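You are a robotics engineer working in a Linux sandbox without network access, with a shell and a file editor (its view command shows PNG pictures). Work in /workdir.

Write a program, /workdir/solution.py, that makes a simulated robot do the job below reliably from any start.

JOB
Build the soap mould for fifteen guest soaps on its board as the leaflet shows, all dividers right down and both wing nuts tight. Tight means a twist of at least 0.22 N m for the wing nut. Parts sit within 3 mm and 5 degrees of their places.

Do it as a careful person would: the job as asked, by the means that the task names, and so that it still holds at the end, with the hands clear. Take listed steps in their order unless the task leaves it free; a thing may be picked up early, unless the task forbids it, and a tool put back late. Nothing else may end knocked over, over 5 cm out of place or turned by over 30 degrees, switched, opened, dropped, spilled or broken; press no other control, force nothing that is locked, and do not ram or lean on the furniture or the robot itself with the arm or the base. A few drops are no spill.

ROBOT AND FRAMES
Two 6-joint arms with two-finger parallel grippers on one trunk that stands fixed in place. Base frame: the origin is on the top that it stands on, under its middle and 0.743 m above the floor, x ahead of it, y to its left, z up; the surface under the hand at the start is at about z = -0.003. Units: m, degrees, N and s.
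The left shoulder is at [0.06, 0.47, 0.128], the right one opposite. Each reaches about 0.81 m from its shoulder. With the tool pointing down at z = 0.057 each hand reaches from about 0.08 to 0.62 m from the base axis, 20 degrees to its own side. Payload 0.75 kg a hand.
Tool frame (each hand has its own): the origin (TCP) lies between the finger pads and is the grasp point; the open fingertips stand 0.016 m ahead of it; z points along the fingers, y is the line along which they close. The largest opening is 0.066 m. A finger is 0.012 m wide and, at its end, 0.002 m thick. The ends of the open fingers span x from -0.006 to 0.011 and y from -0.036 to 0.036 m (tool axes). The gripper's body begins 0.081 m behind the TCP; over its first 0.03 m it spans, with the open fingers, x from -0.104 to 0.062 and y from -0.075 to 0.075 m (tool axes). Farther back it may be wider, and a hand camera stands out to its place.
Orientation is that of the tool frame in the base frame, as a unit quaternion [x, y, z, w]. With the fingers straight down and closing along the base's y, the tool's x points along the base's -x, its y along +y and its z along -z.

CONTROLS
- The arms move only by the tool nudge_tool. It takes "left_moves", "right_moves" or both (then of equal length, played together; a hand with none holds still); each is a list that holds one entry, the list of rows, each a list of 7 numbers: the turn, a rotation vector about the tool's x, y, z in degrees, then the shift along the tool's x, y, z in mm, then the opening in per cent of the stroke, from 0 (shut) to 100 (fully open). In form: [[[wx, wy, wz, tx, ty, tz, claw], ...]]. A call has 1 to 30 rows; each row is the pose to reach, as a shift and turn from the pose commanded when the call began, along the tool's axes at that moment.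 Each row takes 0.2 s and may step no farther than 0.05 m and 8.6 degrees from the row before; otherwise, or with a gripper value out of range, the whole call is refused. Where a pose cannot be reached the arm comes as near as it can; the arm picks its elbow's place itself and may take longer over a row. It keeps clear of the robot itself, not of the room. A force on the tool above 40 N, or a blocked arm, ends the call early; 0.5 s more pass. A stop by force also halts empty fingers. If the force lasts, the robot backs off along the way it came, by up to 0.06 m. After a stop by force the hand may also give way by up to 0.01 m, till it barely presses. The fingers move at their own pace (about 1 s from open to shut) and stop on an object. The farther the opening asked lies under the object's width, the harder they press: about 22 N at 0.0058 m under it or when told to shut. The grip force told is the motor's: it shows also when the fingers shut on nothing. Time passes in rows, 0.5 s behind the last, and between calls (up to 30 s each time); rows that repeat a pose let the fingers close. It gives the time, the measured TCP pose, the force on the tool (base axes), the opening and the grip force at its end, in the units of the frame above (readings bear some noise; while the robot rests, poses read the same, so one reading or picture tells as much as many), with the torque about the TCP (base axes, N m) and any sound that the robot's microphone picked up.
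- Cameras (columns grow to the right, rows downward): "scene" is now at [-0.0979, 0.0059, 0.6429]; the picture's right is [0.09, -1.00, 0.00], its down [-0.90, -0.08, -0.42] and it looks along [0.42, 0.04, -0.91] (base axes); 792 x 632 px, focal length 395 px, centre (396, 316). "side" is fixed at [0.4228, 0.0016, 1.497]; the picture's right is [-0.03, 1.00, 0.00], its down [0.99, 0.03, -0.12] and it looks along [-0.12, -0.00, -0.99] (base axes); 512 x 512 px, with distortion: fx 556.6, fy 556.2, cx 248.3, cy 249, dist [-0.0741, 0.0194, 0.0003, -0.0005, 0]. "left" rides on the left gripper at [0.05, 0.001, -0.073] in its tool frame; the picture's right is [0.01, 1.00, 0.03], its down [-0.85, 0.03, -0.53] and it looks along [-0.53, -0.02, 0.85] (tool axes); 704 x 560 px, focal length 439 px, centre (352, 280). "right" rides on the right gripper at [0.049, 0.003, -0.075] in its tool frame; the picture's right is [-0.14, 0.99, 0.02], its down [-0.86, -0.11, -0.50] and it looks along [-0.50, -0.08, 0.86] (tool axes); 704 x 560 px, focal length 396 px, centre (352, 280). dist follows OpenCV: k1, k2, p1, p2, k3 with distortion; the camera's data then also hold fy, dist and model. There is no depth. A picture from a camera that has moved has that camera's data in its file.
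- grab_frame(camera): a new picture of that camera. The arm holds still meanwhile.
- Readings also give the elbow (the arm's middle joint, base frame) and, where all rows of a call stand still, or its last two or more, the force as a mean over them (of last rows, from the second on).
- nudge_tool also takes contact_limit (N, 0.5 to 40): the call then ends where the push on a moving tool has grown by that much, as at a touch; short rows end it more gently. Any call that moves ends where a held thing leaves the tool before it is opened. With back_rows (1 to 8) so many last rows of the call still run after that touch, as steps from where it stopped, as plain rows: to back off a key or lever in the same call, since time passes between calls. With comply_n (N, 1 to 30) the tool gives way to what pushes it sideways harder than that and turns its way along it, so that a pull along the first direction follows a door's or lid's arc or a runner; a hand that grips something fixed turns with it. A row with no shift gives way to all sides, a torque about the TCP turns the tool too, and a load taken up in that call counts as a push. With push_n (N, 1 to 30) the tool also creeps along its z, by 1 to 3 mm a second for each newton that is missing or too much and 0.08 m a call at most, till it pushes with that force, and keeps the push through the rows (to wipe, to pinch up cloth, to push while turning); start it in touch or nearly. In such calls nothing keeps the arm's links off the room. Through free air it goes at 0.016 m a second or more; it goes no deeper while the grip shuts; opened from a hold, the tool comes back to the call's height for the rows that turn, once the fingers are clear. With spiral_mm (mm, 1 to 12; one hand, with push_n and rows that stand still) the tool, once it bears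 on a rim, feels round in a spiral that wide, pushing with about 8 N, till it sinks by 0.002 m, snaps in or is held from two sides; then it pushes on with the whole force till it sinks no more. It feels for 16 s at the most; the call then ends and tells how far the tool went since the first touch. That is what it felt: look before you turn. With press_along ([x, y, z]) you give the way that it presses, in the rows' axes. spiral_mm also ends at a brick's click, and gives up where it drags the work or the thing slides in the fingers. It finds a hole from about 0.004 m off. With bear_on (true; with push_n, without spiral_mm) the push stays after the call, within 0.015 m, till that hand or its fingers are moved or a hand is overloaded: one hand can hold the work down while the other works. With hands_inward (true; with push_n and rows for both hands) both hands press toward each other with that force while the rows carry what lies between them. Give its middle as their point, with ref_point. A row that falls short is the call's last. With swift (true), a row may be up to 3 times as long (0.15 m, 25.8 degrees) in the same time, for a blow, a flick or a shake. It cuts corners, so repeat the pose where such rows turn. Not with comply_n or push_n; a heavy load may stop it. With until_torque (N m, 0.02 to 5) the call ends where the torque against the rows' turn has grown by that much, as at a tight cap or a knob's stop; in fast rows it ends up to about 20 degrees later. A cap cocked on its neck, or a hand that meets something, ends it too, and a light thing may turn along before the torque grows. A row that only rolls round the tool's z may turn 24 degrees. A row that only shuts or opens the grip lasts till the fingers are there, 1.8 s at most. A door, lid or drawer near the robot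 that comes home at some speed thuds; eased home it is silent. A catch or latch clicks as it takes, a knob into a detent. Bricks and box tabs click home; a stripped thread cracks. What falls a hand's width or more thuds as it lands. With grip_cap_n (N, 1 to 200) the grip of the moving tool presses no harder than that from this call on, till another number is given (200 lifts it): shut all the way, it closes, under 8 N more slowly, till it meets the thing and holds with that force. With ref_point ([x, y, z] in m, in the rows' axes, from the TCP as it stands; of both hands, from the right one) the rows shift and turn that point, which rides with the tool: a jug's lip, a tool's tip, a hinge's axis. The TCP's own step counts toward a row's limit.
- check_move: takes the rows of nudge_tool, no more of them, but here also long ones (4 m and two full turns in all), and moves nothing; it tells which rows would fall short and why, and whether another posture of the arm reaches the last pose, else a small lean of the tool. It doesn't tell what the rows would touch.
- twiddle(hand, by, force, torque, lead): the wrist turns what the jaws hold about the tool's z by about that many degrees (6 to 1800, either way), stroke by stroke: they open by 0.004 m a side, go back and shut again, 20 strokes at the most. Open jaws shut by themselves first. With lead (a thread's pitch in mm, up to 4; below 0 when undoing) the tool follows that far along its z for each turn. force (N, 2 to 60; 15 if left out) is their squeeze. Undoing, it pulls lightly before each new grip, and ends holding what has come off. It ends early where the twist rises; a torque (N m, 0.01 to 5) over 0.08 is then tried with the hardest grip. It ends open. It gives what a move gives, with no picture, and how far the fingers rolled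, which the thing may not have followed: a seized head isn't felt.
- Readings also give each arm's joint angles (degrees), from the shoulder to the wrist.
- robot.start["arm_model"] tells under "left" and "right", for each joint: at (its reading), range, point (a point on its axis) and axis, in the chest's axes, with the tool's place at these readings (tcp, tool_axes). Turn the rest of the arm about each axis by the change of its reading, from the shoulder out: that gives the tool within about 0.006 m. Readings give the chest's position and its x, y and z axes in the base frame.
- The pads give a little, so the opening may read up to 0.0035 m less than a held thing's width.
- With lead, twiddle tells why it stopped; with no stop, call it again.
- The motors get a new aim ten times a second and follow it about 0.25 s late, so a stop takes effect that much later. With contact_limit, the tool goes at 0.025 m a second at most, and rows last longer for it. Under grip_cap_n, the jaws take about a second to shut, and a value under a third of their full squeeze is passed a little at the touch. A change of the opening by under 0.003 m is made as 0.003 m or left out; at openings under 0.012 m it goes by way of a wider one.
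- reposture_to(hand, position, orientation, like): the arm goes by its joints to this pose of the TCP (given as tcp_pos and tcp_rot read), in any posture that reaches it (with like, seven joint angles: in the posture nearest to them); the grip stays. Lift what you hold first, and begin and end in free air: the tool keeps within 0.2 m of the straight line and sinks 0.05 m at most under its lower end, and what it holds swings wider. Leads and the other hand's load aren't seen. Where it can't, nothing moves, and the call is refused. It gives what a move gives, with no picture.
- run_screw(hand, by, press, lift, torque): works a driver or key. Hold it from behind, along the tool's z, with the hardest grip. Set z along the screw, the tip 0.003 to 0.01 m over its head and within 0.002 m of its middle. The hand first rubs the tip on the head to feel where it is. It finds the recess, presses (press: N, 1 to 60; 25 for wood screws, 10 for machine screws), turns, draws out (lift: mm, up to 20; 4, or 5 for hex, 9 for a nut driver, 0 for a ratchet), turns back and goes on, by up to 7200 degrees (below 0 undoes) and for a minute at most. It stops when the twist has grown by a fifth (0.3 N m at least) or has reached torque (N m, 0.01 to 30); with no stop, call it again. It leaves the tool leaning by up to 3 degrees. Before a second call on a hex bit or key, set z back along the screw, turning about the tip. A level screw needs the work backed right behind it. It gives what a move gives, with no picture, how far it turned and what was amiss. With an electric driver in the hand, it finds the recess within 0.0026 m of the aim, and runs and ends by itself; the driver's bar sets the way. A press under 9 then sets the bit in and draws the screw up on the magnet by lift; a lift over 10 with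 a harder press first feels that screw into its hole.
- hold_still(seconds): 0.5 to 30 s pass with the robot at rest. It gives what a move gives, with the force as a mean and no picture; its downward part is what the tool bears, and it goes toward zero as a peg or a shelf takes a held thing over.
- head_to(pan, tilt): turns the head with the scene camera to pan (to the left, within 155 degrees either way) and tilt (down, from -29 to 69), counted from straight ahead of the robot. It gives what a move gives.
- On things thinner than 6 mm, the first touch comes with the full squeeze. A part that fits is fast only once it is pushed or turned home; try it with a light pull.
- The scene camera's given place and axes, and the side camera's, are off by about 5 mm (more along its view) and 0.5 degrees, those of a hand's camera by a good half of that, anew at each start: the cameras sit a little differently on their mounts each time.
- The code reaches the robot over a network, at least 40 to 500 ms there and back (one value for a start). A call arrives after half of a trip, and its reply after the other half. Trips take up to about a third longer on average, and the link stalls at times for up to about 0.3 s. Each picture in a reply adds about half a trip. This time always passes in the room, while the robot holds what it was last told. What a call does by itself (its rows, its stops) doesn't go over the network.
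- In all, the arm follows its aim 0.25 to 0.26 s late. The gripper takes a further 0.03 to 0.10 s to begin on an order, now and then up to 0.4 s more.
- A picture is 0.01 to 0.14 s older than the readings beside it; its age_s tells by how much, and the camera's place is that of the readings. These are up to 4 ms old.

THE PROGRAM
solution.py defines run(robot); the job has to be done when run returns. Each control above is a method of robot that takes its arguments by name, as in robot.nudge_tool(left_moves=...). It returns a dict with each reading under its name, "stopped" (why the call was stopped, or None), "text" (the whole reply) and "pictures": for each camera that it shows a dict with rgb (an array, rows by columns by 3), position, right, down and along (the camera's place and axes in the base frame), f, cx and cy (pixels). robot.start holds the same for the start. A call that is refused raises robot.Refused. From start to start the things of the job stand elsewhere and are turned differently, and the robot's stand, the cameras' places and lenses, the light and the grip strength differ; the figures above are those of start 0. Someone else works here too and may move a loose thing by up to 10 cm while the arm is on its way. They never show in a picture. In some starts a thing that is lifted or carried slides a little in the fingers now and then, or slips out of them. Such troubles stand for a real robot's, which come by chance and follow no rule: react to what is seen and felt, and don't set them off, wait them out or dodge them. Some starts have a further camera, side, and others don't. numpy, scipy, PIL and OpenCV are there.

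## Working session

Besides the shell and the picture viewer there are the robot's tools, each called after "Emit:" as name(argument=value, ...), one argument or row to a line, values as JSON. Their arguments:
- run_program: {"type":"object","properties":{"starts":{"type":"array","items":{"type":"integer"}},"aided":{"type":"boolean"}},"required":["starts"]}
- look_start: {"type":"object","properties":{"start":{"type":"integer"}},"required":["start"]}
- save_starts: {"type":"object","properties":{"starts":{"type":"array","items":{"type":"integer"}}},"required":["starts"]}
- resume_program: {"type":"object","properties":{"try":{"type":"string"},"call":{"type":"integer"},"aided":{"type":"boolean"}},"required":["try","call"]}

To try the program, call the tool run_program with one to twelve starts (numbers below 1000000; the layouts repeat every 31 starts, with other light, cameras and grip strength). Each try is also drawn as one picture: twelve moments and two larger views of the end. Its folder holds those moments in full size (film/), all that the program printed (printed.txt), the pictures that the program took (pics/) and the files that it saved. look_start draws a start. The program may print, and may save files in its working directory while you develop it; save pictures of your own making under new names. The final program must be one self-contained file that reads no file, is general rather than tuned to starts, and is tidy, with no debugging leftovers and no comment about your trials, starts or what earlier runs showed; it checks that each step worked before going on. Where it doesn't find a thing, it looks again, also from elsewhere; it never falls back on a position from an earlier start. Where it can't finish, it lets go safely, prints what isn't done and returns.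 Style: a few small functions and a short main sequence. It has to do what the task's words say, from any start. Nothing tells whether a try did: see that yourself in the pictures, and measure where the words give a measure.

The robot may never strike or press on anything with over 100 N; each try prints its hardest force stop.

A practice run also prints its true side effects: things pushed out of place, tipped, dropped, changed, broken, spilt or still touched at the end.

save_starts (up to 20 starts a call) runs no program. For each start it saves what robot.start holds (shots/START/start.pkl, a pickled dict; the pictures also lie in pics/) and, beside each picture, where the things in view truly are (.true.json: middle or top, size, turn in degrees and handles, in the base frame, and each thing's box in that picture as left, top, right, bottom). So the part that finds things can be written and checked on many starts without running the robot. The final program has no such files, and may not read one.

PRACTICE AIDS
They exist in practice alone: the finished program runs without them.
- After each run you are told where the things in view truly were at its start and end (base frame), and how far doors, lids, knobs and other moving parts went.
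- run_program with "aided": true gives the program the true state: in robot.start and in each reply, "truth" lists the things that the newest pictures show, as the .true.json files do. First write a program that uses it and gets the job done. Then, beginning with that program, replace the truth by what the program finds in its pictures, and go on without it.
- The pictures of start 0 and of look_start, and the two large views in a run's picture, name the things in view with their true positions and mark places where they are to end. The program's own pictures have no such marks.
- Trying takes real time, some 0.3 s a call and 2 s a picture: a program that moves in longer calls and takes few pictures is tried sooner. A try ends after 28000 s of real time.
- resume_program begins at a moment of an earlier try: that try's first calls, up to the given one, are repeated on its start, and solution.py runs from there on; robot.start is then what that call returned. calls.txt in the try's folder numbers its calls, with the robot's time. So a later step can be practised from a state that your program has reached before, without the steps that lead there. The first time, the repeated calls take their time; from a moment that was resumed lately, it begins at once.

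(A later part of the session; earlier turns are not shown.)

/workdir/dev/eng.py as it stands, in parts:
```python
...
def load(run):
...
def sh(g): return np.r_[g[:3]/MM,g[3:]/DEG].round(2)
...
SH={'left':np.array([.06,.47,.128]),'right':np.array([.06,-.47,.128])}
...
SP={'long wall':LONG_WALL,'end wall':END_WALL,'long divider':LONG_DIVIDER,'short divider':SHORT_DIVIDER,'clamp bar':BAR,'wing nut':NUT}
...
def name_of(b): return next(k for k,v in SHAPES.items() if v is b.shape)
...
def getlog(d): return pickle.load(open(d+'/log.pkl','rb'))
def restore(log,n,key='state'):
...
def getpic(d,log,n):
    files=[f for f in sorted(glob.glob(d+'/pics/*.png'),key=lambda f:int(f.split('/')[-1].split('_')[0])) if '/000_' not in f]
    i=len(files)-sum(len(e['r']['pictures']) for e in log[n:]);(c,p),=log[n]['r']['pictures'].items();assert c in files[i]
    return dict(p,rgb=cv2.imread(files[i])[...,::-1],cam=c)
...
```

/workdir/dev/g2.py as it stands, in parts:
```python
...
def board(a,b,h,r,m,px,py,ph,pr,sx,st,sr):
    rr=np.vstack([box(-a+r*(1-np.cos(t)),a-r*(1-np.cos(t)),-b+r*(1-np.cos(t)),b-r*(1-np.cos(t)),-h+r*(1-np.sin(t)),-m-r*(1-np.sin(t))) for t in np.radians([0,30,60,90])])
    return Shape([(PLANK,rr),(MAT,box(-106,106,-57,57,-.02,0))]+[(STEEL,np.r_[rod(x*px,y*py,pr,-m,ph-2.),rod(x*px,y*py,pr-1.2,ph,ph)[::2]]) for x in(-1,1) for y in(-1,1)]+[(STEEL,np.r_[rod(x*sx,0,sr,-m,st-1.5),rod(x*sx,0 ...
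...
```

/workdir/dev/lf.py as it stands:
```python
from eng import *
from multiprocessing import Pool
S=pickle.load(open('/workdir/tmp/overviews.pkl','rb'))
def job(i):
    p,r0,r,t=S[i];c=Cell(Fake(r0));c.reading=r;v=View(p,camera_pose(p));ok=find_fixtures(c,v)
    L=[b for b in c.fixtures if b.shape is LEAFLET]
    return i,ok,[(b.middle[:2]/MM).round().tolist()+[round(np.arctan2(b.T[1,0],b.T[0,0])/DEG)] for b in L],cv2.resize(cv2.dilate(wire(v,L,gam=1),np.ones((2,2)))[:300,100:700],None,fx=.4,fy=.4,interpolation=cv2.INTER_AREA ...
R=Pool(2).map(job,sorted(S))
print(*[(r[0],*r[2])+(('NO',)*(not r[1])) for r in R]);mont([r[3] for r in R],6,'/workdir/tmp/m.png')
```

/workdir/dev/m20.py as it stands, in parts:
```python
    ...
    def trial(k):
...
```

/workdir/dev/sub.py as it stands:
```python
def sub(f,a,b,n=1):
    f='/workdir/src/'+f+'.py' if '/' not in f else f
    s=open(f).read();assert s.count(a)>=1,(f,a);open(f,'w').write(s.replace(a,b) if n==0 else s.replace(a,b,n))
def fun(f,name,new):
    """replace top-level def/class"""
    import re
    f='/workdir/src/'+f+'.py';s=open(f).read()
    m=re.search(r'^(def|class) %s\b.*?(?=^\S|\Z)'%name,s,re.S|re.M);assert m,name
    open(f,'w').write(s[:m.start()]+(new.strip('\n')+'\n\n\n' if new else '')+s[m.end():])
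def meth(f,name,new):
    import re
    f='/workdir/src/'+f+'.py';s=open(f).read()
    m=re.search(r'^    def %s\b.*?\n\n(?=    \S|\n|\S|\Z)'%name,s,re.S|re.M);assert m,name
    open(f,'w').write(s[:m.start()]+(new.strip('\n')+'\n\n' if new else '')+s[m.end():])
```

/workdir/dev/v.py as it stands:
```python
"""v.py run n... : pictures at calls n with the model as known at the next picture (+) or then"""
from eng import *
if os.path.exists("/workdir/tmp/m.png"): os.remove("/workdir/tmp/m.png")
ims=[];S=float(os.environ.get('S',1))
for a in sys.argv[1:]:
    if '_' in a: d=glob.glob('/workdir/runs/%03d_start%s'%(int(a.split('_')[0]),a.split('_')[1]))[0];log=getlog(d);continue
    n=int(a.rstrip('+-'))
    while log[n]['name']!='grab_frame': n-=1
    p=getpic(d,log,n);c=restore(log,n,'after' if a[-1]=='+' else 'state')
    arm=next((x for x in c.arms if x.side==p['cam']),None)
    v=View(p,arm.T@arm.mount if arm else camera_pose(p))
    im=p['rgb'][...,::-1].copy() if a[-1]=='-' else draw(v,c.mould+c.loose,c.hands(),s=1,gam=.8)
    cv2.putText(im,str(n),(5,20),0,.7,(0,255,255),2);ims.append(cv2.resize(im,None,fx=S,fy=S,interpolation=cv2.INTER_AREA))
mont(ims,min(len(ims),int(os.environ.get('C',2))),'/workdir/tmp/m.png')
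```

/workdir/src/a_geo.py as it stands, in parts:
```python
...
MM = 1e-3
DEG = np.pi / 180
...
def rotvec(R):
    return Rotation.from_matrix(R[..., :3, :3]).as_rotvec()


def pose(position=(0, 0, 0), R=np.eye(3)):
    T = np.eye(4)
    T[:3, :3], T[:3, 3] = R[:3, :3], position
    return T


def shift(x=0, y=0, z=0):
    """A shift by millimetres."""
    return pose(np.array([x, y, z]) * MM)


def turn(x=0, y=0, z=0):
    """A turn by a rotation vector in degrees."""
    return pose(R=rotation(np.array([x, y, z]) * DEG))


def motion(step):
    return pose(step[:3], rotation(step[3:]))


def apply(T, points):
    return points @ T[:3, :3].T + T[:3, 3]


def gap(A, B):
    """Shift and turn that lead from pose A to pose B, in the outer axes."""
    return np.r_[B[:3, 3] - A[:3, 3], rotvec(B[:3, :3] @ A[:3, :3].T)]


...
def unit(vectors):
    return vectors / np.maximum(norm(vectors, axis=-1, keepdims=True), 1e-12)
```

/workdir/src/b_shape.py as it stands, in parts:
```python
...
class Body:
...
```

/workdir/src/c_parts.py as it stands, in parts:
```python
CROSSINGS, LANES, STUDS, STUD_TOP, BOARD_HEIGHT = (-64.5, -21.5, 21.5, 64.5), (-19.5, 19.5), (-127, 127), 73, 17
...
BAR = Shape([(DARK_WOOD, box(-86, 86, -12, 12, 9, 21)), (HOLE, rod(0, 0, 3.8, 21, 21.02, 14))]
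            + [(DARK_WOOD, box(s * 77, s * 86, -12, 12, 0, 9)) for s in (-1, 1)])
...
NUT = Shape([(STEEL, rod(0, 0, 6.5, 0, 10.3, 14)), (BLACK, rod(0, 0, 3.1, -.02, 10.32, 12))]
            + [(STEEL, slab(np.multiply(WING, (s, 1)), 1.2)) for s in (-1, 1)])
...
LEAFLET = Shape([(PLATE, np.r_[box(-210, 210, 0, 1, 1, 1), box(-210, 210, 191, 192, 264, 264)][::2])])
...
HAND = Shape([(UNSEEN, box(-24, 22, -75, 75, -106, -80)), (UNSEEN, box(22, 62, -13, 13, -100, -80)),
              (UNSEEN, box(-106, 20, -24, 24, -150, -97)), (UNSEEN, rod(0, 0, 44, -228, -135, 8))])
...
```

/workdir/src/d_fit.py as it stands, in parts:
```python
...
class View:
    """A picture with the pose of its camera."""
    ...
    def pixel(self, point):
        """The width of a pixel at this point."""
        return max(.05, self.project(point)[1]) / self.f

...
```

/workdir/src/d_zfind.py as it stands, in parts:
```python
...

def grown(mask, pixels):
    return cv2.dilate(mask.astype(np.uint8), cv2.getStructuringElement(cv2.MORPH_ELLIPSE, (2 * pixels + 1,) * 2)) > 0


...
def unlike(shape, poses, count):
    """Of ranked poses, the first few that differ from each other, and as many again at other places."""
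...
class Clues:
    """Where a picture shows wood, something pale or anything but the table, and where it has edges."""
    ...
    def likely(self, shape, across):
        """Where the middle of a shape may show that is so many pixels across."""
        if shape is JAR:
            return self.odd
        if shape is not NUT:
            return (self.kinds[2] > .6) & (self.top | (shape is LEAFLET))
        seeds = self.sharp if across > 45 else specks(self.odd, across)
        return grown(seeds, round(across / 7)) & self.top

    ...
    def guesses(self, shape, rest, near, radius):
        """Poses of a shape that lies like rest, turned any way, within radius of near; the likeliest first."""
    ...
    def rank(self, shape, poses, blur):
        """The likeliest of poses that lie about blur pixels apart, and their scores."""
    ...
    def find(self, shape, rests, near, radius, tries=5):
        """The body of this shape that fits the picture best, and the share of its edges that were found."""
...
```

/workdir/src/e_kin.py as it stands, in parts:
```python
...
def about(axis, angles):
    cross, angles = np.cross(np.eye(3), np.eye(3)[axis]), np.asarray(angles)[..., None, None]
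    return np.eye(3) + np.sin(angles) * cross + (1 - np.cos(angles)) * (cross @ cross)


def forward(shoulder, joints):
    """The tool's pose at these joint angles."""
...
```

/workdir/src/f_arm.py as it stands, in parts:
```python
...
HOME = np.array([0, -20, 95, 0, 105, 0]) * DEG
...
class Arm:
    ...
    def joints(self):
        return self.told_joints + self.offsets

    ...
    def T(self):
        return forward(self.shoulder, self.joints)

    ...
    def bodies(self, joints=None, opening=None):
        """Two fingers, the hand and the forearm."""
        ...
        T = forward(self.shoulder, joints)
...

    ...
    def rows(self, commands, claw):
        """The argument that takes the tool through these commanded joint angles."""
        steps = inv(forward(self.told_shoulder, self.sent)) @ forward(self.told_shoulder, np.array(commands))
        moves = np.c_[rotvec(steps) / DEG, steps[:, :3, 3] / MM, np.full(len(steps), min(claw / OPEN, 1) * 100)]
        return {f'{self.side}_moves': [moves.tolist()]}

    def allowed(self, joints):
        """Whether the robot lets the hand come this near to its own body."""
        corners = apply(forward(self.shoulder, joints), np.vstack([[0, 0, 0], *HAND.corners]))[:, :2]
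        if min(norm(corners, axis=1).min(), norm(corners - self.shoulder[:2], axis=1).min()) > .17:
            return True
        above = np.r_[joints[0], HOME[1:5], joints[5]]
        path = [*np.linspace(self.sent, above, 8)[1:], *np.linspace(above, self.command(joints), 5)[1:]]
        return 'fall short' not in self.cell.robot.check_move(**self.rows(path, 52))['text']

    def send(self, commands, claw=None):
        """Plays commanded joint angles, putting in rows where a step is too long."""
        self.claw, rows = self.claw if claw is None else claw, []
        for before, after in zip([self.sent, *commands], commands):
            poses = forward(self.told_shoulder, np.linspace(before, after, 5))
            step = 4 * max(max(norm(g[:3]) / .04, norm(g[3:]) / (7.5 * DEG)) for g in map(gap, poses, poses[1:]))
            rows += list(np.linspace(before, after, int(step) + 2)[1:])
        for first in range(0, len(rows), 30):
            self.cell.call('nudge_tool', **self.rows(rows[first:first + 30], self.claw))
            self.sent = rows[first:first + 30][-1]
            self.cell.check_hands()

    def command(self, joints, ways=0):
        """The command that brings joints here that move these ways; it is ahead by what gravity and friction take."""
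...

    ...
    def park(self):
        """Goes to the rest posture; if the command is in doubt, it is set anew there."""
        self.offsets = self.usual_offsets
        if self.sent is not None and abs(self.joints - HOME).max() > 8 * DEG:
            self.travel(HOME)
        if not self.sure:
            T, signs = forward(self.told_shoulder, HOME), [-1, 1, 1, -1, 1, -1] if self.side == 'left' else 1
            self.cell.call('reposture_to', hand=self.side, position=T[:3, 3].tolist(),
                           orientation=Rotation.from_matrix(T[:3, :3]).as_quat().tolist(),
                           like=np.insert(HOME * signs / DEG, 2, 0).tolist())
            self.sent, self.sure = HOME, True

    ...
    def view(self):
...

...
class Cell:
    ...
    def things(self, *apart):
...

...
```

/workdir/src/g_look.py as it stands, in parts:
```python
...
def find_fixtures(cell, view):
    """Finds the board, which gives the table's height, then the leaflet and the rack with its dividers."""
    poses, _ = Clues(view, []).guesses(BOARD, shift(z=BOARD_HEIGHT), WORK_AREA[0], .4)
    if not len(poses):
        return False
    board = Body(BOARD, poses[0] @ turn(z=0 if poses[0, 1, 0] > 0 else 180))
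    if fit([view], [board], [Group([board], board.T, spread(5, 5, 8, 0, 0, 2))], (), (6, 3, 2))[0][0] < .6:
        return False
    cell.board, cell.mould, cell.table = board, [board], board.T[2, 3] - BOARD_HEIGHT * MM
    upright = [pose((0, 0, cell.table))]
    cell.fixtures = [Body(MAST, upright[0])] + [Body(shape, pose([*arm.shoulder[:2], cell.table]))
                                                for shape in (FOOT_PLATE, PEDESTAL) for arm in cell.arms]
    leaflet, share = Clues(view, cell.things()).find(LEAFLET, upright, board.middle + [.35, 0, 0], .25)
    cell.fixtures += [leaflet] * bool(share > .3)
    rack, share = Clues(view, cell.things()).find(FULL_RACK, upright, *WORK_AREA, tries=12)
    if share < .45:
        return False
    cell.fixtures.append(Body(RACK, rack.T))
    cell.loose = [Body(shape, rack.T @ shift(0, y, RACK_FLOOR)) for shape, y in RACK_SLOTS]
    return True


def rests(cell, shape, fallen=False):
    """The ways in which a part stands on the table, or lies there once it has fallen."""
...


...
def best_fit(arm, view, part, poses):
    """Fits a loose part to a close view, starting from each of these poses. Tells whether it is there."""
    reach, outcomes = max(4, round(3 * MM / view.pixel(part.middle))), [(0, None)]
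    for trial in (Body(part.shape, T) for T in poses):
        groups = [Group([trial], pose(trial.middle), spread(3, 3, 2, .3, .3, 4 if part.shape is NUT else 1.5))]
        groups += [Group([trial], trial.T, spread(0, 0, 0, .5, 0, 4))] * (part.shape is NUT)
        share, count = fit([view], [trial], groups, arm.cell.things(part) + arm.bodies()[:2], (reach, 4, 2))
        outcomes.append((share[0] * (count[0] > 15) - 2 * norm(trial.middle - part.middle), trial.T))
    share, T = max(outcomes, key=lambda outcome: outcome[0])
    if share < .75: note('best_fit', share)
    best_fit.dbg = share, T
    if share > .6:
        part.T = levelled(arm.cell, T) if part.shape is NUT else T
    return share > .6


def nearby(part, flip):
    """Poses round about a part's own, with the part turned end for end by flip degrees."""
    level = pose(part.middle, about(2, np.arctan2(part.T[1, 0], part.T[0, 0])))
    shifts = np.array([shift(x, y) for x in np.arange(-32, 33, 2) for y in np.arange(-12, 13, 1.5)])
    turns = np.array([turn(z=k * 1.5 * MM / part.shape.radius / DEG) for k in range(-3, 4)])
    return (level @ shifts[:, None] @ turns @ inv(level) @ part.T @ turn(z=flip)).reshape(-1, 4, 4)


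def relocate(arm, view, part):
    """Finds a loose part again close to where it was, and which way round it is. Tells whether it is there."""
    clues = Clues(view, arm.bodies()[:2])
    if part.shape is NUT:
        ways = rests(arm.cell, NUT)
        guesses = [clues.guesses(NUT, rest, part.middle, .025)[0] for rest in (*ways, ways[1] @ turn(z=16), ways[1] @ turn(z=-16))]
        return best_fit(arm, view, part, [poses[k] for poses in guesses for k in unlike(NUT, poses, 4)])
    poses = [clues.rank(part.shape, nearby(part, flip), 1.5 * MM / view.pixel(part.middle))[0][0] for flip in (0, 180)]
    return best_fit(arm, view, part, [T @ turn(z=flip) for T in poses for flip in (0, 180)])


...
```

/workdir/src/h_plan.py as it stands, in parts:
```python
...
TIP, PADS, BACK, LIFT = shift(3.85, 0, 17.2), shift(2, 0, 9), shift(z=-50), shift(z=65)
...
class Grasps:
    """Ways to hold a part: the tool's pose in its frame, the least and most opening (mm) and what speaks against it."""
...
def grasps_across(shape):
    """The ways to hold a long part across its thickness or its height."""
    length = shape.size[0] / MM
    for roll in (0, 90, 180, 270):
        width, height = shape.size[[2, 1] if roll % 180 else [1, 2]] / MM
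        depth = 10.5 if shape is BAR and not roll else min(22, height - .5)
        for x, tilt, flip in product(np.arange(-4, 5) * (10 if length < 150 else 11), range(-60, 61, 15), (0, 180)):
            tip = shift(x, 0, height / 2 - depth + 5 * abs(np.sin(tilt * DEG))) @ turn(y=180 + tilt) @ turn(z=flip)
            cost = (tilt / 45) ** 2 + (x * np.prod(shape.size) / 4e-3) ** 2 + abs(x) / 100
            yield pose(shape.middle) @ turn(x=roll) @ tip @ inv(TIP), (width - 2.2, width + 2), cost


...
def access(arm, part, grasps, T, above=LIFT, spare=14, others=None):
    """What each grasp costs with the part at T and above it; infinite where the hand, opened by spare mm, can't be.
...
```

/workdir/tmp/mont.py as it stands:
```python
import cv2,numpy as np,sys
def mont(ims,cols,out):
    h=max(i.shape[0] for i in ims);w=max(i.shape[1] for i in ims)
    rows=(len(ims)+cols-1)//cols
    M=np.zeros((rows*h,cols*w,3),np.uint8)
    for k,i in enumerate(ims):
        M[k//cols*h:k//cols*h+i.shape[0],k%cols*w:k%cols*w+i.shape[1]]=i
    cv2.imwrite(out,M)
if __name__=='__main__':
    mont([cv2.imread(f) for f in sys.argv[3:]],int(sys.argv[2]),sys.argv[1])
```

View /workdir/tmp/m.png

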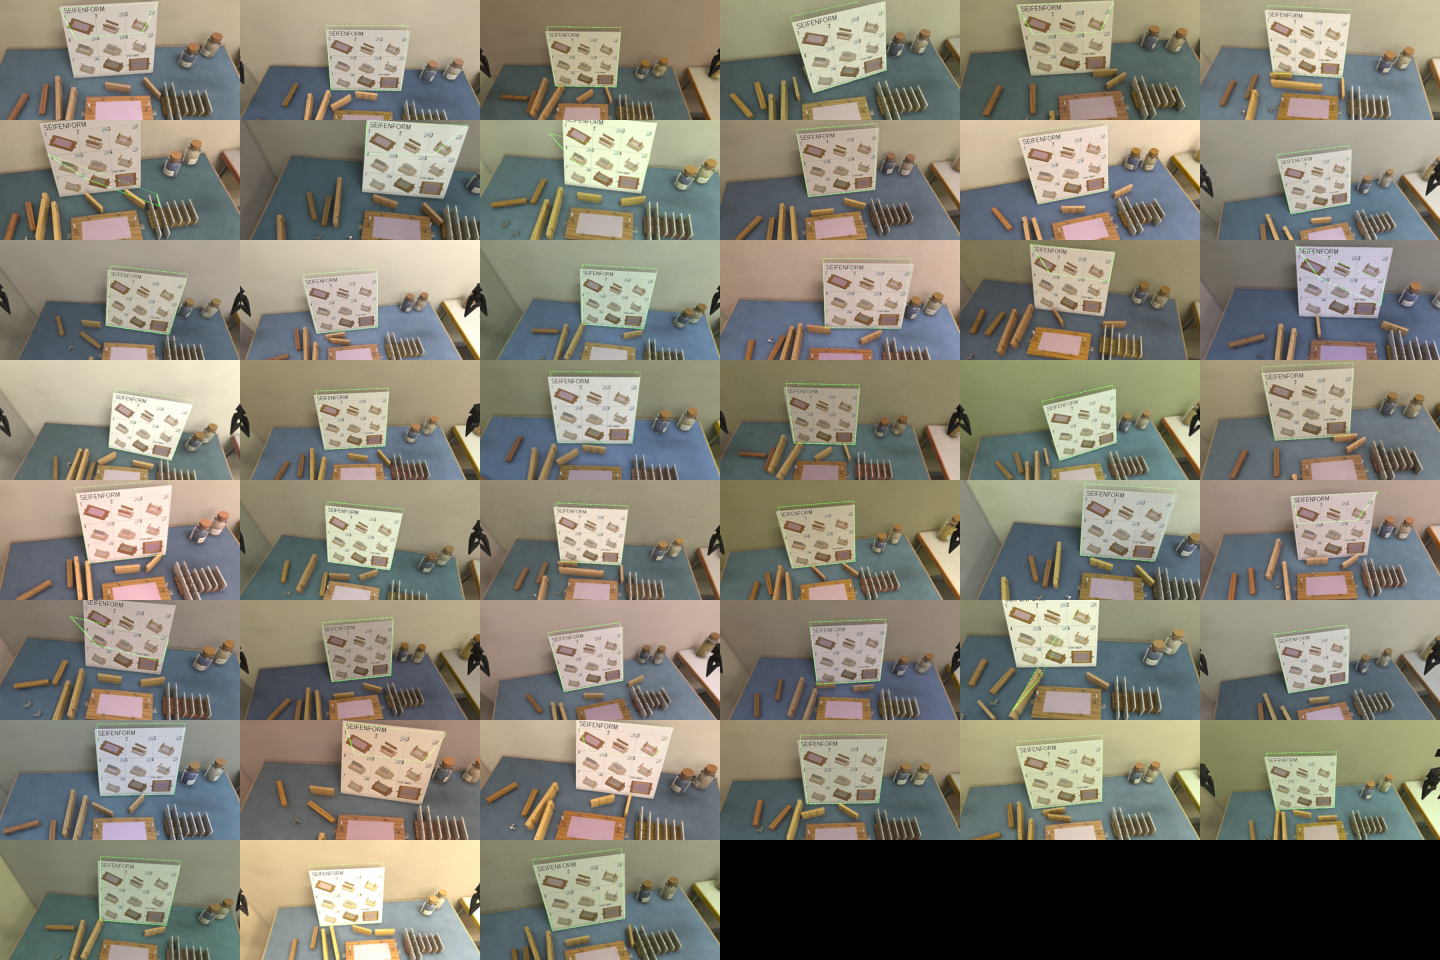

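```bash
cd /workdir/dev && python3 - <<'E'
from sub import *
sub('g_look',"""    leaflet, share = Clues(view, cell.things()).find(LEAFLET, upright, board.middle + [.35, 0, 0], .25)
    cell.fixtures += [leaflet] * bool(share > .3)
""","""    behind = board.T @ shift(0, -230, -BOARD_HEIGHT) @ turn(z=180) @ scatter(300, 110, 6, 30, 1.5)
    cell.fixtures.append(Body(LEAFLET, Clues(view, cell.things()).rank(LEAFLET, behind, 3)[0][0]))
""")
sub('d_zfind',"(self.kinds[2] > .6) & (self.top | (shape is LEAFLET))","(self.kinds[2] > .6) & self.top")
sub('d_zfind',"def grown(",'''def scatter(x, y, step, angle, angle_step):
    """Level poses in even steps, shifted by up to x and y millimetres and turned by up to angle degrees."""
    shifts = np.array([shift(*offset) for offset in product(np.arange(-x, x + .1, step), np.arange(-y, y + .1, step))])
    return (shifts[:, None] @ [turn(z=yaw) for yaw in np.arange(-angle, angle + .1, angle_step)]).reshape(-1, 4, 4)


def grown(''')
fun('g_look','nearby','''
def nearby(part, flip):
    """Poses round about a part's own, with the part turned end for end by flip degrees."""
    level, angle = pose(part.middle, about(2, np.arctan2(part.T[1, 0], part.T[0, 0]))), 1.5 * MM / part.shape.radius / DEG
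    return level @ scatter(33, 12, 1.5, 3 * angle, angle) @ inv(level) @ part.T @ turn(z=flip)
''')
E
sed -i 's/^R=Pool(2).map(job,sorted(S))/Clues.find=lambda *a,**k:(None,0)\nR=Pool(2).map(job,sorted(S))/; s/+((.NO.,)\*(not r\[1\]))//' lf.py; time python3 lf.py
```

```text
(0, [619.0, 32.0, -85]) (1, [632.0, -44.0, -91]) (2, [629.0, 86.0, -90]) (3, [579.0, -31.0, -69]) (4, [635.0, 48.0, -87]) (7, [666.0, 61.0, -95]) (8, [630.0, 106.0, -81]) (9, [614.0, -245.0, -97]) (11, [670.0, -33.0, -100]) (12, [689.0, -8.0, -83]) (13, [634.0, 52.0, -76]) (16, [611.0, 0.0, -77]) (18, [589.0, -143.0, -102]) (21, [597.0, 91.0, -82]) (23, [621.0, -106.0, -97]) (25, [635.0, -140.0, -92]) (26, [685.0, 46.0, -98]) (28, [612.0, -113.0, -92]) (30, [565.0, -163.0, -107]) (31, [618.0, 30.0, -86]) (32, [595.0, 21.0, -90]) (33, [640.0, 98.0, -92]) (34, [580.0, -38.0, -71]) (35, [615.0, 40.0, -87]) (36, [604.0, -36.0, -83]) (37, [618.0, -15.0, -99]) (38, [656.0, 52.0, -94]) (39, [627.0, 112.0, -81]) (40, [623.0, -228.0, -97]) (41, [652.0, -82.0, -88]) (42, [676.0, -39.0, -99]) (43, [694.0, -8.0, -83]) (44, [632.0, 51.0, -78]) (45, [607.0, -60.0, -87]) (46, [668.0, 121.0, -89]) (47, [614.0, 19.0, -79]) (48, [651.0, -103.0, -89]) (49, [590.0, -136.0, -101]) (50, [633.0, -101.0, -102]) (51, [608.0, -23.0, -89]) (52, [597.0, 82.0, -82]) (53, [629.0, 101.0, -87]) (54, [631.0, -99.0, -98]) (55, [645.0, 59.0, -86]) (58, [582.0, 68.0, -78])
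real	1m40.364s
user	3m10.632s
sys	0m5.598s
```

```bash
cd /workdir/dev && python3 - <<'E'
from sub import *
sub('g_look',"scatter(300, 110, 6, 30, 1.5)","scatter(300, 110, 5, 30, 1)")
sub('g_look',"behind, 3)","behind, 2)")
E
python3 lf.py | tr ')' '\n' | grep -E "\((45|9|40|46|8|11|28|49|5[0-9])," | tr '\n' ' '; tail -14 ../runs/037_start47/notes.txt | cut -c1-100; python3 - <<'E'
from eng import *
d='/workdir/runs/037_start47';log=getlog(d)
G=[n for n,e in enumerate(log) if e['name']=='grab_frame'];print([(n,*log[n]['r']['pictures']) for n in G[-13:]])
c=restore(log,G[-1],'after')
for b in c.loose: print(name_of(b),b.middle/MM,round(np.arctan2(b.T[1,0],b.T[0,0])/DEG))
print([e['r']['text'][:130] for e in log[G[-1]:] if e['name']=='check_move'][:5],len(log)-G[-1])
E
python3 v.py 37_47 1690- 
```

```text
 (8, [636.0, 102.0, -81]  (9, [618.0, -240.0, -97]  (11, [674.0, -38.0, -101]  (28, [615.0, -109.0, -90]  (40, [626.0, -229.0, -97]  (45, [605.0, -59.0, -86]  (46, [668.0, 118.0, -89]  (49, [589.0, -137.0, -101]  (50, [631.0, -101.0, -101]  (51, [608.0, -22.0, -90]  (52, [598.0, 80.0, -84]  (53, [630.0, 101.0, -87]  (54, [629.0, -101.0, -96]  (55, [644.0, 60.0, -86]  (58, [579.0, 75.0, -77] 1459: PLAN clamp bar [[left -.02 30] [right .00 30]] 
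1523: LEFT 15/3 3/1 1/9 1/9[-.19 -.88] .88 [1.2 -.48]
1524: DONE clamp bar
1704: TROUBLE fetch 1 no hand can bring the clamp bar to its place
1885: TROUBLE fetch 2 no hand can bring the clamp bar to its place
2066: TROUBLE fetch 3 no hand can bring the clamp bar to its place
2246: TROUBLE fetch 4 no hand can bring the clamp bar to its place
2426: TROUBLE fetch 5 no hand can bring the clamp bar to its place
2604: TROUBLE fetch 6 no hand can bring the clamp bar to its place
2786: TROUBLE fetch 7 no hand can bring the clamp bar to its place
2965: TROUBLE fetch 8 no hand can bring the clamp bar to its place
3144: TROUBLE fetch 9 no hand can bring the clamp bar to its place
3323: TROUBLE fetch 10 no hand can bring the clamp bar to its place
3325: wall 2659 cpu 224 clock 2091.3
[(1519, 'right'), (1523, 'left'), (1524, 'scene'), (1529, 'left'), (1710, 'left'), (1891, 'left'), (2071, 'left'), (2250, 'left'), (2430, 'left'), (2609, 'left'), (2791, 'left'), (2970, 'left'), (3149, 'left')]
BAR [ 75.15 362.85   0.25] -178
JAR [ 761.77 -487.39   46.34] 91
JAR [ 692.36 -316.63   46.51] 107
NUT [226.49 505.85  -3.33] -29
NUT [ 81.11 226.54  -2.78] 59
["left hand would fall short: row 11 (row 11: the arm would meet the robot's body; short by 0.029 m and 6.0 degrees; no clear postur", "left hand would fall short: row 11 (row 11: the arm would meet the robot's body; short by 0.034 m and 5.0 degrees; no clear postur", "left hand would fall short: row 11 (row 11: the arm would meet the robot's body; short by 0.031 m and 5.0 degrees; no clear postur", "left hand would fall short: row 11 (row 11: the arm would meet the robot's body; short by 0.045 m and 5.0 degrees; no clear postur", "left hand would fall short: row 11 (row 11: the arm would meet the robot's body; short by 0.042 m and 5.0 degrees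; no clear postur"] 177
```

```bash
cd /workdir/dev && S=.8 python3 - <<'E'
from eng import *
d='/workdir/runs/037_start47';log=getlog(d)
a=getpic(d,log,4)['rgb'][200:480,0:352,::-1];b=getpic(d,log,1524)['rgb'][200:480,0:352,::-1];c=cv2.resize(getpic(d,log,1529)['rgb'][...,::-1],None,fx=.5,fy=.5,interpolation=cv2.INTER_AREA)
mont([a,b,c],3,'/workdir/tmp/m.png')
# nearest parts to the shoulder in all layouts
R=[]
for i in range(31):
    seen={}
    for f in glob.glob(f'/workdir/shots/{i}/pics/*.true.json'):
        for t in json.load(open(f))['things']: seen[(t['name'],tuple(np.round(t['centre'],3)))]=t
    for t in seen.values():
        if t['name'] in SP and t['name']!='wing nut': R.append((round(norm(np.array(t['centre'][:2])-[.06,.47])/MM),i,t['name'],round(t['yaw'])))
print(sorted(R)[:10])
E
```

```text
[(119, 16, 'clamp bar', -88), (135, 15, 'long wall', -90), (150, 28, 'clamp bar', 64), (152, 23, 'clamp bar', -82), (173, 27, 'clamp bar', -69), (182, 4, 'long wall', 14), (204, 21, 'clamp bar', 19), (207, 27, 'clamp bar', -71), (210, 9, 'long wall', 14), (213, 1, 'clamp bar', -30)]
```

View /workdir/tmp/m.png

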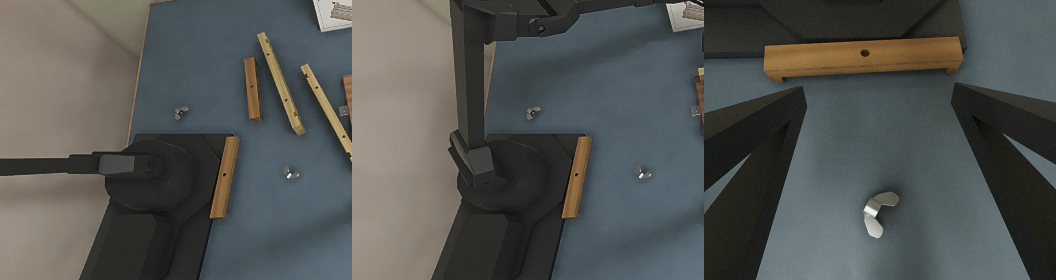

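```bash
cd /workdir/dev && cat > ck.py <<'E'
from eng import *
import re
from collections import Counter
D=[]
for d in sorted(glob.glob('/workdir/runs/03[67]*')):
    log=getlog(d);sent={}
    for e in log:
        if 'state' in e: sent={a['side']:a['sent'] for a in e['state']['arms']}
        if e['name']=='check_move':
            (k,rows),=e['kw'].items();s=k[:-6];r=np.array(rows[0][-1])
            if sent.get(s) is None: continue
            T=forward(SH[s],sent[s])@motion(np.r_[r[3:6]*MM,r[:3]*DEG]);D.append((d[-11:],s,T,e['r']['text']))
        elif e['name'] in('nudge_tool','reposture_to'): sent={}
pickle.dump(D,open('/workdir/tmp/checks.pkl','wb'))
C=Counter(re.sub(r'short by [^;]*','',x[3])[5:150] for x in D)
for k,v in C.most_common(14): print(v,k)
E
python3 ck.py; python3 - <<'E'
from eng import *
d='/workdir/runs/037_start47';log=getlog(d)
c=restore(log,1529,'after');part=c.loose[0];arm=c.arms[0]
it=iter(log[1530:1705])
g=Grasps(grasps_across(BAR))
class R:
    def check_move(s,**k): return next(it)['r']
c.robot=R()
p=access(arm,part,g,part.T);print(len(list(it)),np.isfinite(p).sum())
def gs(T):
    t=T@TIP;return '%d/%d%s%s'%(round(t[0,3]/MM),round(np.arcsin(t[0,2])/DEG),'' if abs(t[1,1])>.5 and t[2,2]<0 else 'E','+-'[int(t[1,1]>0)])
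print([(gs(g.poses[k]),round(float(p[k]),1)) for k in np.flatnonzero(np.isfinite(p))])
E
```

```text
12896  row is in reach
695 hand would fall short: row 6, 7, 8, 9, 10, 11 (row 6: joint 6 at its end (1 is at the shoulder); ; another posture of the arm reaches the last po
664 hand would fall short: row 7, 8, 9, 10, 11 (row 7: joint 6 at its end (1 is at the shoulder); ; another posture of the arm reaches the last pose)
581 hand would fall short: row 11 (row 11: the arm would meet the robot's body; ; no clear posture reaches the last pose from here)
456  hand would fall short: row 10, 11 (row 10: the arm would meet the other arm; ; no clear posture reaches the last pose from here; it does with th
455  hand would fall short: row 7, 8, 9, 10, 11 (row 7: joint 6 at its end (1 is at the shoulder); ; another posture of the arm reaches the last pose
378  hand would fall short: row 11 (row 11: the arm would meet the other arm; ; no clear posture reaches the last pose from here; it does with the to
360 hand would fall short: row 5, 6, 7, 8, 9, 10, 11 (row 5: joint 6 at its end (1 is at the shoulder); ; another posture of the arm reaches the last
300  hand would fall short: row 5, 6, 7, 8, 9, 10, 11 (row 5: joint 6 at its end (1 is at the shoulder); ; another posture of the arm reaches the las
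278 hand would fall short: row 11 (row 11: the arm would meet the robot's body; ; no clear posture reaches the last pose from here; it does with the 
267 hand would fall short: row 11 (row 11: joint 6 at its end (1 is at the shoulder); ; another posture of the arm reaches the last pose)
229  hand would fall short: row 6, 7, 8, 9, 10, 11 (row 6: joint 6 at its end (1 is at the shoulder); ; another posture of the arm reaches the last p
148  hand would fall short: row 11 (row 11: joint 6 at its end (1 is at the shoulder); ; another posture of the arm reaches the last pose)
144  hand would fall short: row 7, 8, 9, 10, 11 (row 7: joint 6 at its end (1 is at the shoulder); ; no clear posture reaches the last pose from here
142 0
[]
```

```bash
cd /workdir/dev && python3 - <<'E'
from eng import *
D=pickle.load(open('/workdir/tmp/checks.pkl','rb'))
P=np.vstack([[0,0,0],*HAND.corners])
for name in ('shoulder','mast'):
    ok=[];no=[]
    for d,s,T,t in D:
        c=apply(T,P)[:,:2];a=norm(c-SH[s][:2],axis=1).min();b=norm(c,axis=1).min()
        if (a<b)!=(name=='shoulder'): continue
        if 'in reach' in t: ok.append(min(a,b))
        elif "robot's body" in t and 'no clear posture' in t: no.append(min(a,b))
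    B=np.arange(0,.19,.015)
    print(name,B*1000);print(np.histogram(ok,B)[0]);print(np.histogram(no,B)[0])
from collections import Counter
import re
print(Counter(re.sub(r'short by [^;]*|row [\d, ]*','',x[3])[26:100] for x in D if x[0]=='037_start47' and norm(x[2][:2,3]-[.075,.363])<.06).most_common(5))
E
```

```text
shoulder [  0.  15.  30.  45.  60.  75.  90. 105. 120. 135. 150. 165. 180.]
[  0   0   0   0  15  71 183 267 364 439 509 225]
[  0   0   0  34 221 322 253 118  29  12   0   0]
mast [  0.  15.  30.  45.  60.  75.  90. 105. 120. 135. 150. 165. 180.]
[  29  154  549 1239 1161 1161 1198 1115 1093 1400 1353  324]
[11 37 10  2  0  0  0  0  0  0  0  0]
[(": (: the arm would meet the robot's body; ; no clear posture reaches the l", 290)]
```

```bash
cd /workdir/dev && python3 - <<'E'
from sub import *
meth('f_arm','allowed','''
    def allowed(self, joints):
        """Whether the robot lets the hand come this near to its mast and its shoulder."""
        corners = apply(forward(self.shoulder, joints), np.vstack([[0, 0, 0], *HAND.corners]))[:, :2]
        if norm(corners, axis=1).min() > .08 and norm(corners - self.shoulder[:2], axis=1).min() > .16:
            return True
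        above = np.r_[joints[0], HOME[1:5], joints[5]]
        path = [*np.linspace(self.sent, above, 8)[1:], *np.linspace(above, self.command(joints), 5)[1:]]
        return "robot's body" not in self.cell.robot.check_move(**self.rows(path, 52))['text']
''')
sub('f_arm',"moves = np.c_[rotvec(steps) / DEG,","moves = np.c_[unwound(rotvec(steps)) / DEG,")
sub('a_geo','def pose(','''def unwound(turns):
    """Rotation vectors, each written so that it lies close to the one before, also beyond half a turn."""
    for before, now in zip(turns, turns[1:]):
        now[:] = min(now, now - 2 * np.pi * unit(now), key=lambda same: norm(same - before))
    return turns


def pose(''')
sub('h_plan',"""    length = shape.size[0] / MM
""","""    length = shape.size[0] / MM
    spots = range(-40, 41, 10) if length < 150 else (-76, -60, *range(-44, 45, 11), 60, 76)
""")
sub('h_plan',"product(np.arange(-4, 5) * (10 if length < 150 else 11), range","product(spots, range")
E
grep -v "^.*stroke" ../runs/037_start54/notes.txt | cut -c1-130 | sed -n '1,14p;38,70p'
```

```text
53: PLAN long wall [[left .00 15]] 
96: LEFT 2/-1 -0/14 .95 [-.44 -.02]
97: DONE long wall
268: PLAN long wall [[left .00 0]] 
277: STOPPED stopped in row 9 (left hand): the held thing left the tool; the commanded pose is now the measured one
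277: TROUBLE fetch 1 stopped in row 9 (left hand): the held thing left the tool; the commanded pose is now the 
283: best_fit .17
283: LETDOWN [371.1 230.6 7.1]
286: find 1.00 [372.3 184.4 -8.1] [.12 .99 -.00]
288: best_fit .74
455: PLAN long wall [[left -.01 90] [right .01 30]] 
524: LEFT 5/4 -2/6 .86 [-1.5 -1.5]
525: DONE long wall
659: PLAN end wall [[left -.02 15]] 
1562: LEFT 41/-2 28/10 17/8 7/9 -0/18 .95 [-.10 .26]
1563: DONE short divider
1733: PLAN clamp bar [[left .03 30] [right .00 30]] 
1782: LEFT no 9/2 -0/8 .88 [-.58 .05]
1783: DONE clamp bar
1910: PLAN clamp bar [[left .00 0]] 
1949: LEFT 13/3 1/2 0/13[.88 -.31] .95 [.16 -.25]
1950: DONE clamp bar
2005: PLAN wing nut [[left -.00 75]] [200.0 160.0 -14.9]
2025: best_fit .72
2289: PLAN wing nut [[left -.00 0]] [160.0 40.0 -14.9]
2291: best_fit .67
2978: PLAN wing nut [[left -.00 0]] [160.0 -80.0 -14.9]
2999: best_fit .58
2999: LETDOWN [160.2 -80.4 -2.2]
3003: find .87 [577.9 -528.7 -3.9] [.00 .00 1.0]
3005: best_fit .56
3005: LETDOWN [577.9 -528.7 -3.9]
3008: find .99 [162.2 -79.1 -4.9] [.00 .00 1.0]
3011: best_fit .43
3011: LETDOWN [162.2 -79.1 -4.9]
3015: find .83 [582.5 -531.4 -5.9] [.00 .00 1.0]
3017: TROUBLE fetch 1 no hand can get at the wing nut
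3021: best_fit .54
3021: LETDOWN [582.2 -540.5 -4.8]
3024: find 0 None None
3026: find 0 None None
3028: find 0 None None
3030: find .47 [527.9 -519.4 -3.9] [.00 .00 1.0]
3032: find .62 [310.1 -451.3 -5.1] [.00 .00 1.0]
3034: find .71 [364.9 -161.7 -4.2] [.00 .00 1.0]
3038: find .78 [169.0 -505.5 -4.1] [.00 .00 1.0]
3040: best_fit .52
```

```bash
cd /workdir/dev && cat nf.py; python3 nf.py 37_54 2025 2291 2999 3011 3017
```

```text
from eng import *
ims=[]
for a in sys.argv[1:]:
    if '_' in a: d=glob.glob('/workdir/runs/%03d_start%s'%(int(a.split('_')[0]),a.split('_')[1]))[0];log=getlog(d);continue
    m=int(a);c=restore(log,m);p=getpic(d,log,m);arm=c.arms[p['cam']=='right'];v=View(p,arm.T@arm.mount)
    nut=min((b for b in c.loose if b.shape is NUT),key=lambda b:norm(b.middle-arm.T[:3,3]));T0=nut.T
    relocate(arm,v,nut);s,T=best_fit.dbg;print(m,round(s,2),sh(gap(T0,T)),T[2,:3])
    x,y=v.project(T[None,:3,3])[0][0].astype(int)
    ims.append(draw(v,[Body(NUT,T)],c.things(nut),crop=(x-70,y-60,x+70,y+80),s=2.5))
mont(ims,len(ims),'/workdir/tmp/m.png')
2025 0.72 [   3.63    1.49   -2.17   21.65   17.77 -159.7 ] [0.   0.01 1.  ]
2291 0.67 [ -0.42  -0.08  -0.4    0.7    0.87 179.48] [ 0.   -0.01  1.  ]
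2999 0.58 [ -0.57  -1.63   9.32  12.55 116.45  -1.83] [ 0.08  0.89 -0.45]
3011 0.43 [  4.28  -1.92   0.48   0.04  -0.07 158.75] [-0. -0.  1.]
3017 0.77 [ -0.37  -9.14   1.03  -0.12   0.2  -26.02] [ 0. -0.  1.]
```

View /workdir/tmp/m.png

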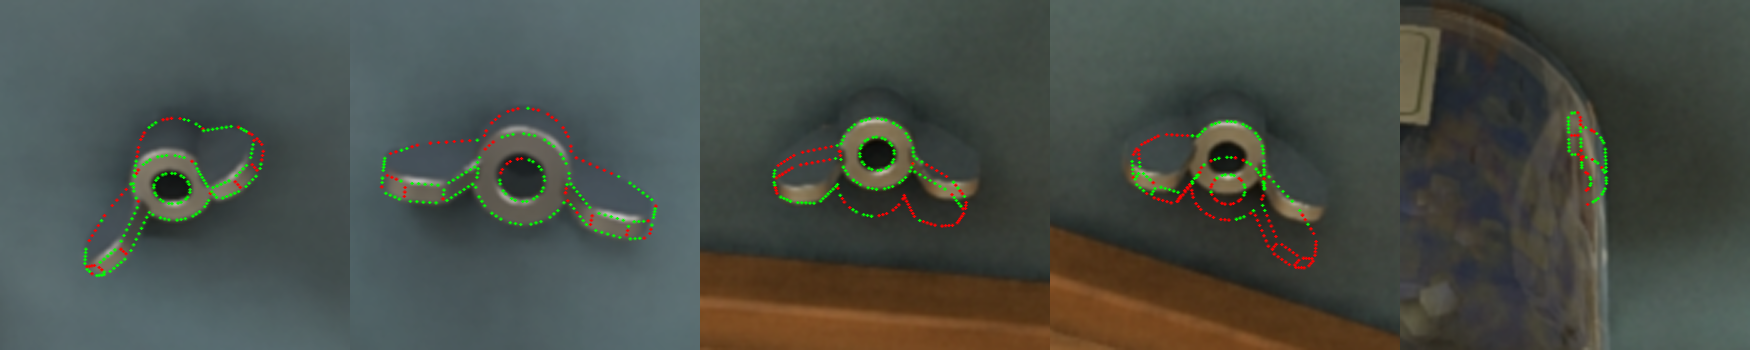

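```bash
cd /workdir/dev && grep -v "find\|stroke" ../runs/037_start54/notes.txt | cut -c1-70 | sed -n '58,120p' | tr '\n' ';' | sed 's/best_fit//g; s/LETDOWN/L/g'; python3 - <<'E'
from eng import *
d='/workdir/runs/037_start54';log=getlog(d);print()
for m in (2999,3011):
    c=restore(log,m);p=getpic(d,log,m);arm=c.arms[p['cam']=='right'];v=View(p,arm.T@arm.mount)
    nut=min((b for b in c.loose if b.shape is NUT),key=lambda b:norm(b.middle-arm.T[:3,3]));T0=nut.T
    best_fit(arm,v,nut,T0@scatter(4,4,4,20,20));s,T=best_fit.dbg;print(m,round(s,2),sh(gap(T0,T)),T[2,:3],(arm.T@arm.mount)[:3,3]-T[:3,3])
    cl=Clues(v,arm.bodies()[:2]);P,S=cl.guesses(NUT,rests(c,NUT)[0],nut.middle,.025);print(S[0],cl.rank(NUT,T[None],1/v.pixel(nut.middle)*MM)[1])
print([(name_of(b),b.middle) for b in c.loose],[(t['name'],t['centre']) for t in log[4]['r']['truth'] if 'jar' in t['name']])
E
```

```text
3021: L [582.2 -540.5 -4.8];3040:  .52;3040: L [169.0 -505.5 -4.1];3059:  .54;3059: L [169.4 -539.9 -8.7];3076:  .66;3084: TROUBLE fetch 2 no hand can get at the wing nut;3088:  .62;3138: PLAN wing nut [[right .00 100]] [360.0 -360.0 -8.6];3140:  .70;3140: TROUBLE fetch 3 the part is no longer where it was;3144: PLAN wing nut [[left -.00 75]] [320.0 320.0 -14.9];3572: PLAN wing nut [[left -.00 0]] [120.0 40.0 -14.9];4307: PLAN wing nut [[left -.00 0]] [120.0 -80.0 -14.9];4330: PLAN wing nut [[right .00 0]] [267.6 -181.0 65.1];4332:  .75;4366: LEFT -0/11 .88 [.27 -.22];4539: DONE wing nut;4542:  .55;4542: L [161.5 -513.7 -8.9];4557: TROUBLE fetch 1 no hand can get at the wing nut;4560:  .36;4560: L [313.5 -349.6 -9.1];4582:  .65;4598: TROUBLE fetch 2 no hand can get at the wing nut;4601:  .53;4601: L [159.0 -415.6 -8.8];4612:  .65;4631: TROUBLE fetch 3 no hand can get at the wing nut;4634:  .75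;4696: PLAN wing nut [[right .00 86]] [360.0 -400.0 -8.6];4698:  .63;4698: TROUBLE fetch 4 the part is no longer where it was;4701:  .62;4716: TROUBLE fetch 5 no hand can get at the wing nut;4719:  .53;4719: L [157.1 -410.0 -8.6];4730:  .72;4793: PLAN wing nut [[right .00 86]] [360.0 -360.0 -8.6];4795:  .53;4795: TROUBLE fetch 6 the part is no longer where it was;4810: TROUBLE fetch 7 no hand can get at the wing nut;4813:  .62;4822: TROUBLE fetch 8 no hand can get at the wing nut;4825:  .59;4825: L [161.9 -450.0 -8.7];4838:  .73;4838: TROUBLE fetch 9 no hand can get at the wing nut;4841: TROUBLE fetch 10 no hand can get at the wing nut;4842: wall 5024 cpu 472 clock 5062.3;
2999 0.89 [ 0.02 -1.53 -1.14 -0.06 -0.1   0.74] [-0.01 -0.    1.  ] [-0.1   0.    0.16]
1.0721074 [0.97]
3011 0.84 [-1.62 -3.68  0.96 -0.01 -0.26 -3.23] [-0. -0.  1.] [-0.1  -0.02  0.16]
1.0863231 [0.98]
[('JAR', array([ 0.55, -0.55,  0.04])), ('JAR', array([ 0.59, -0.64,  0.04])), ('NUT', array([ 0.28,  0.34, -0.01])), ('NUT', array([ 0.16, -0.08, -0.  ]))] [('cornflower jar', [0.545, -0.552, 0.049]), ('soap flake jar', [0.589, -0.647, 0.049])]
```

```bash
cd /workdir/dev && sed -i 's/s=2.5))/s=float(os.environ.get("S",2.5))))/' nf.py && S=1.2 python3 nf.py 37_54 3076 3088 3140 4582 4612 4634 4730 4838 | cut -c1-10 | tr '\n' ' '
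```

```text
3076 0.66  3088 0.62  3140 0.7 [ 4582 0.65  4612 0.65  4634 0.75  4730 0.72  4838 0.73  
```

View /workdir/tmp/m.png

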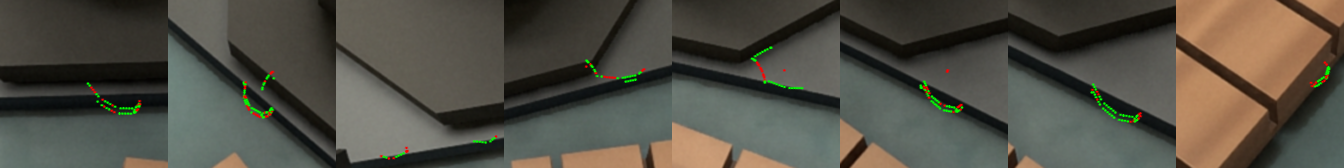

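```bash
cd /workdir/dev && python3 - <<'E'
from sub import *
sub('g_look',"""        return best_fit(arm, view, part, [poses[k] for poses in guesses for k in unlike(NUT, poses, 4)])
""","""        guesses.append(clues.rank(NUT, nearby(part, 6, 6), MM / view.pixel(part.middle))[0])
        return best_fit(arm, view, part, [part.T] + [poses[k] for poses in guesses for k in unlike(NUT, poses, 4)])
""")
fun('g_look','nearby','''
def nearby(part, along, across):
    """Poses round about a part's own, up to so many millimetres along and across it."""
    level, angle = pose(part.middle, about(2, np.arctan2(part.T[1, 0], part.T[0, 0]))), 1.5 * MM / part.shape.radius / DEG
    return level @ scatter(along, across, 1.5, 3 * angle, angle) @ inv(level) @ part.T
''')
sub('g_look',"nearby(part, flip), 1.5","nearby(part, 33, 12) @ turn(z=flip), 1.5")
sub('g_look',"norm(trial.middle - part.middle), trial.T))\n    share, T = max","norm(trial.middle - part.middle), trial.T)); best_fit.counts = getattr(best_fit, 'counts', {}); best_fit.counts[outcomes[-1][0]] = count[0]\n    share, T = max")
E
cat > nv.py <<'E'
from eng import *
from multiprocessing import Pool
def job(d):
    log=getlog(d);R=[]
    for m,e in enumerate(log):
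        if 'after' not in e or 'scene' in e['r']['pictures'] or any(a['load'] is not None for a in e['state']['arms']) or len(e['state']['loose'])!=len(e['after']['loose']): continue
        for k,((n,A),(_,B)) in enumerate(zip(e['state']['loose'],e['after']['loose'])):
            if n=='NUT' and 0<norm(A-B) and norm((A-B)[:3,3])<.04:
                c=restore(log,m);p=getpic(d,log,m);arm=c.arms[p['cam']=='right'];v=View(p,arm.T@arm.mount);nut=c.loose[k]
                relocate(arm,v,nut);s,T=best_fit.dbg
                true=min([norm(t['centre']-nut.middle) for t in e['r']['truth'] if t['name']=='wing nut']+[1])<.025
                R.append((d[-11:],m,true,s,best_fit.counts.get(s,0),norm(nut.T[:3,3]-B[:3,3])/MM))
    return R
R=sum(Pool(2).map(job,sorted(glob.glob('/workdir/runs/03[67]*')),1),[])
pickle.dump(R,open('/workdir/tmp/nv.pkl','wb'))
for t in (True,False):
    A=np.array([r[3:] for r in R if r[2]==t]);print(t,len(A));print(np.percentile(A,[0,2,5,25,50,75,95,100],axis=0).T)
print([(r[0],r[1],round(r[3],2),round(r[4]),round(r[5])) for r in R if r[2] and (r[3]<.68 or r[5]>2 or r[4]<60)],len(NUT.points))
E
time python3 nv.py
```

```text
Still running in the background as job /tmp/bash_jobs.1000/f6916923ab44 (pid 9696).
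```

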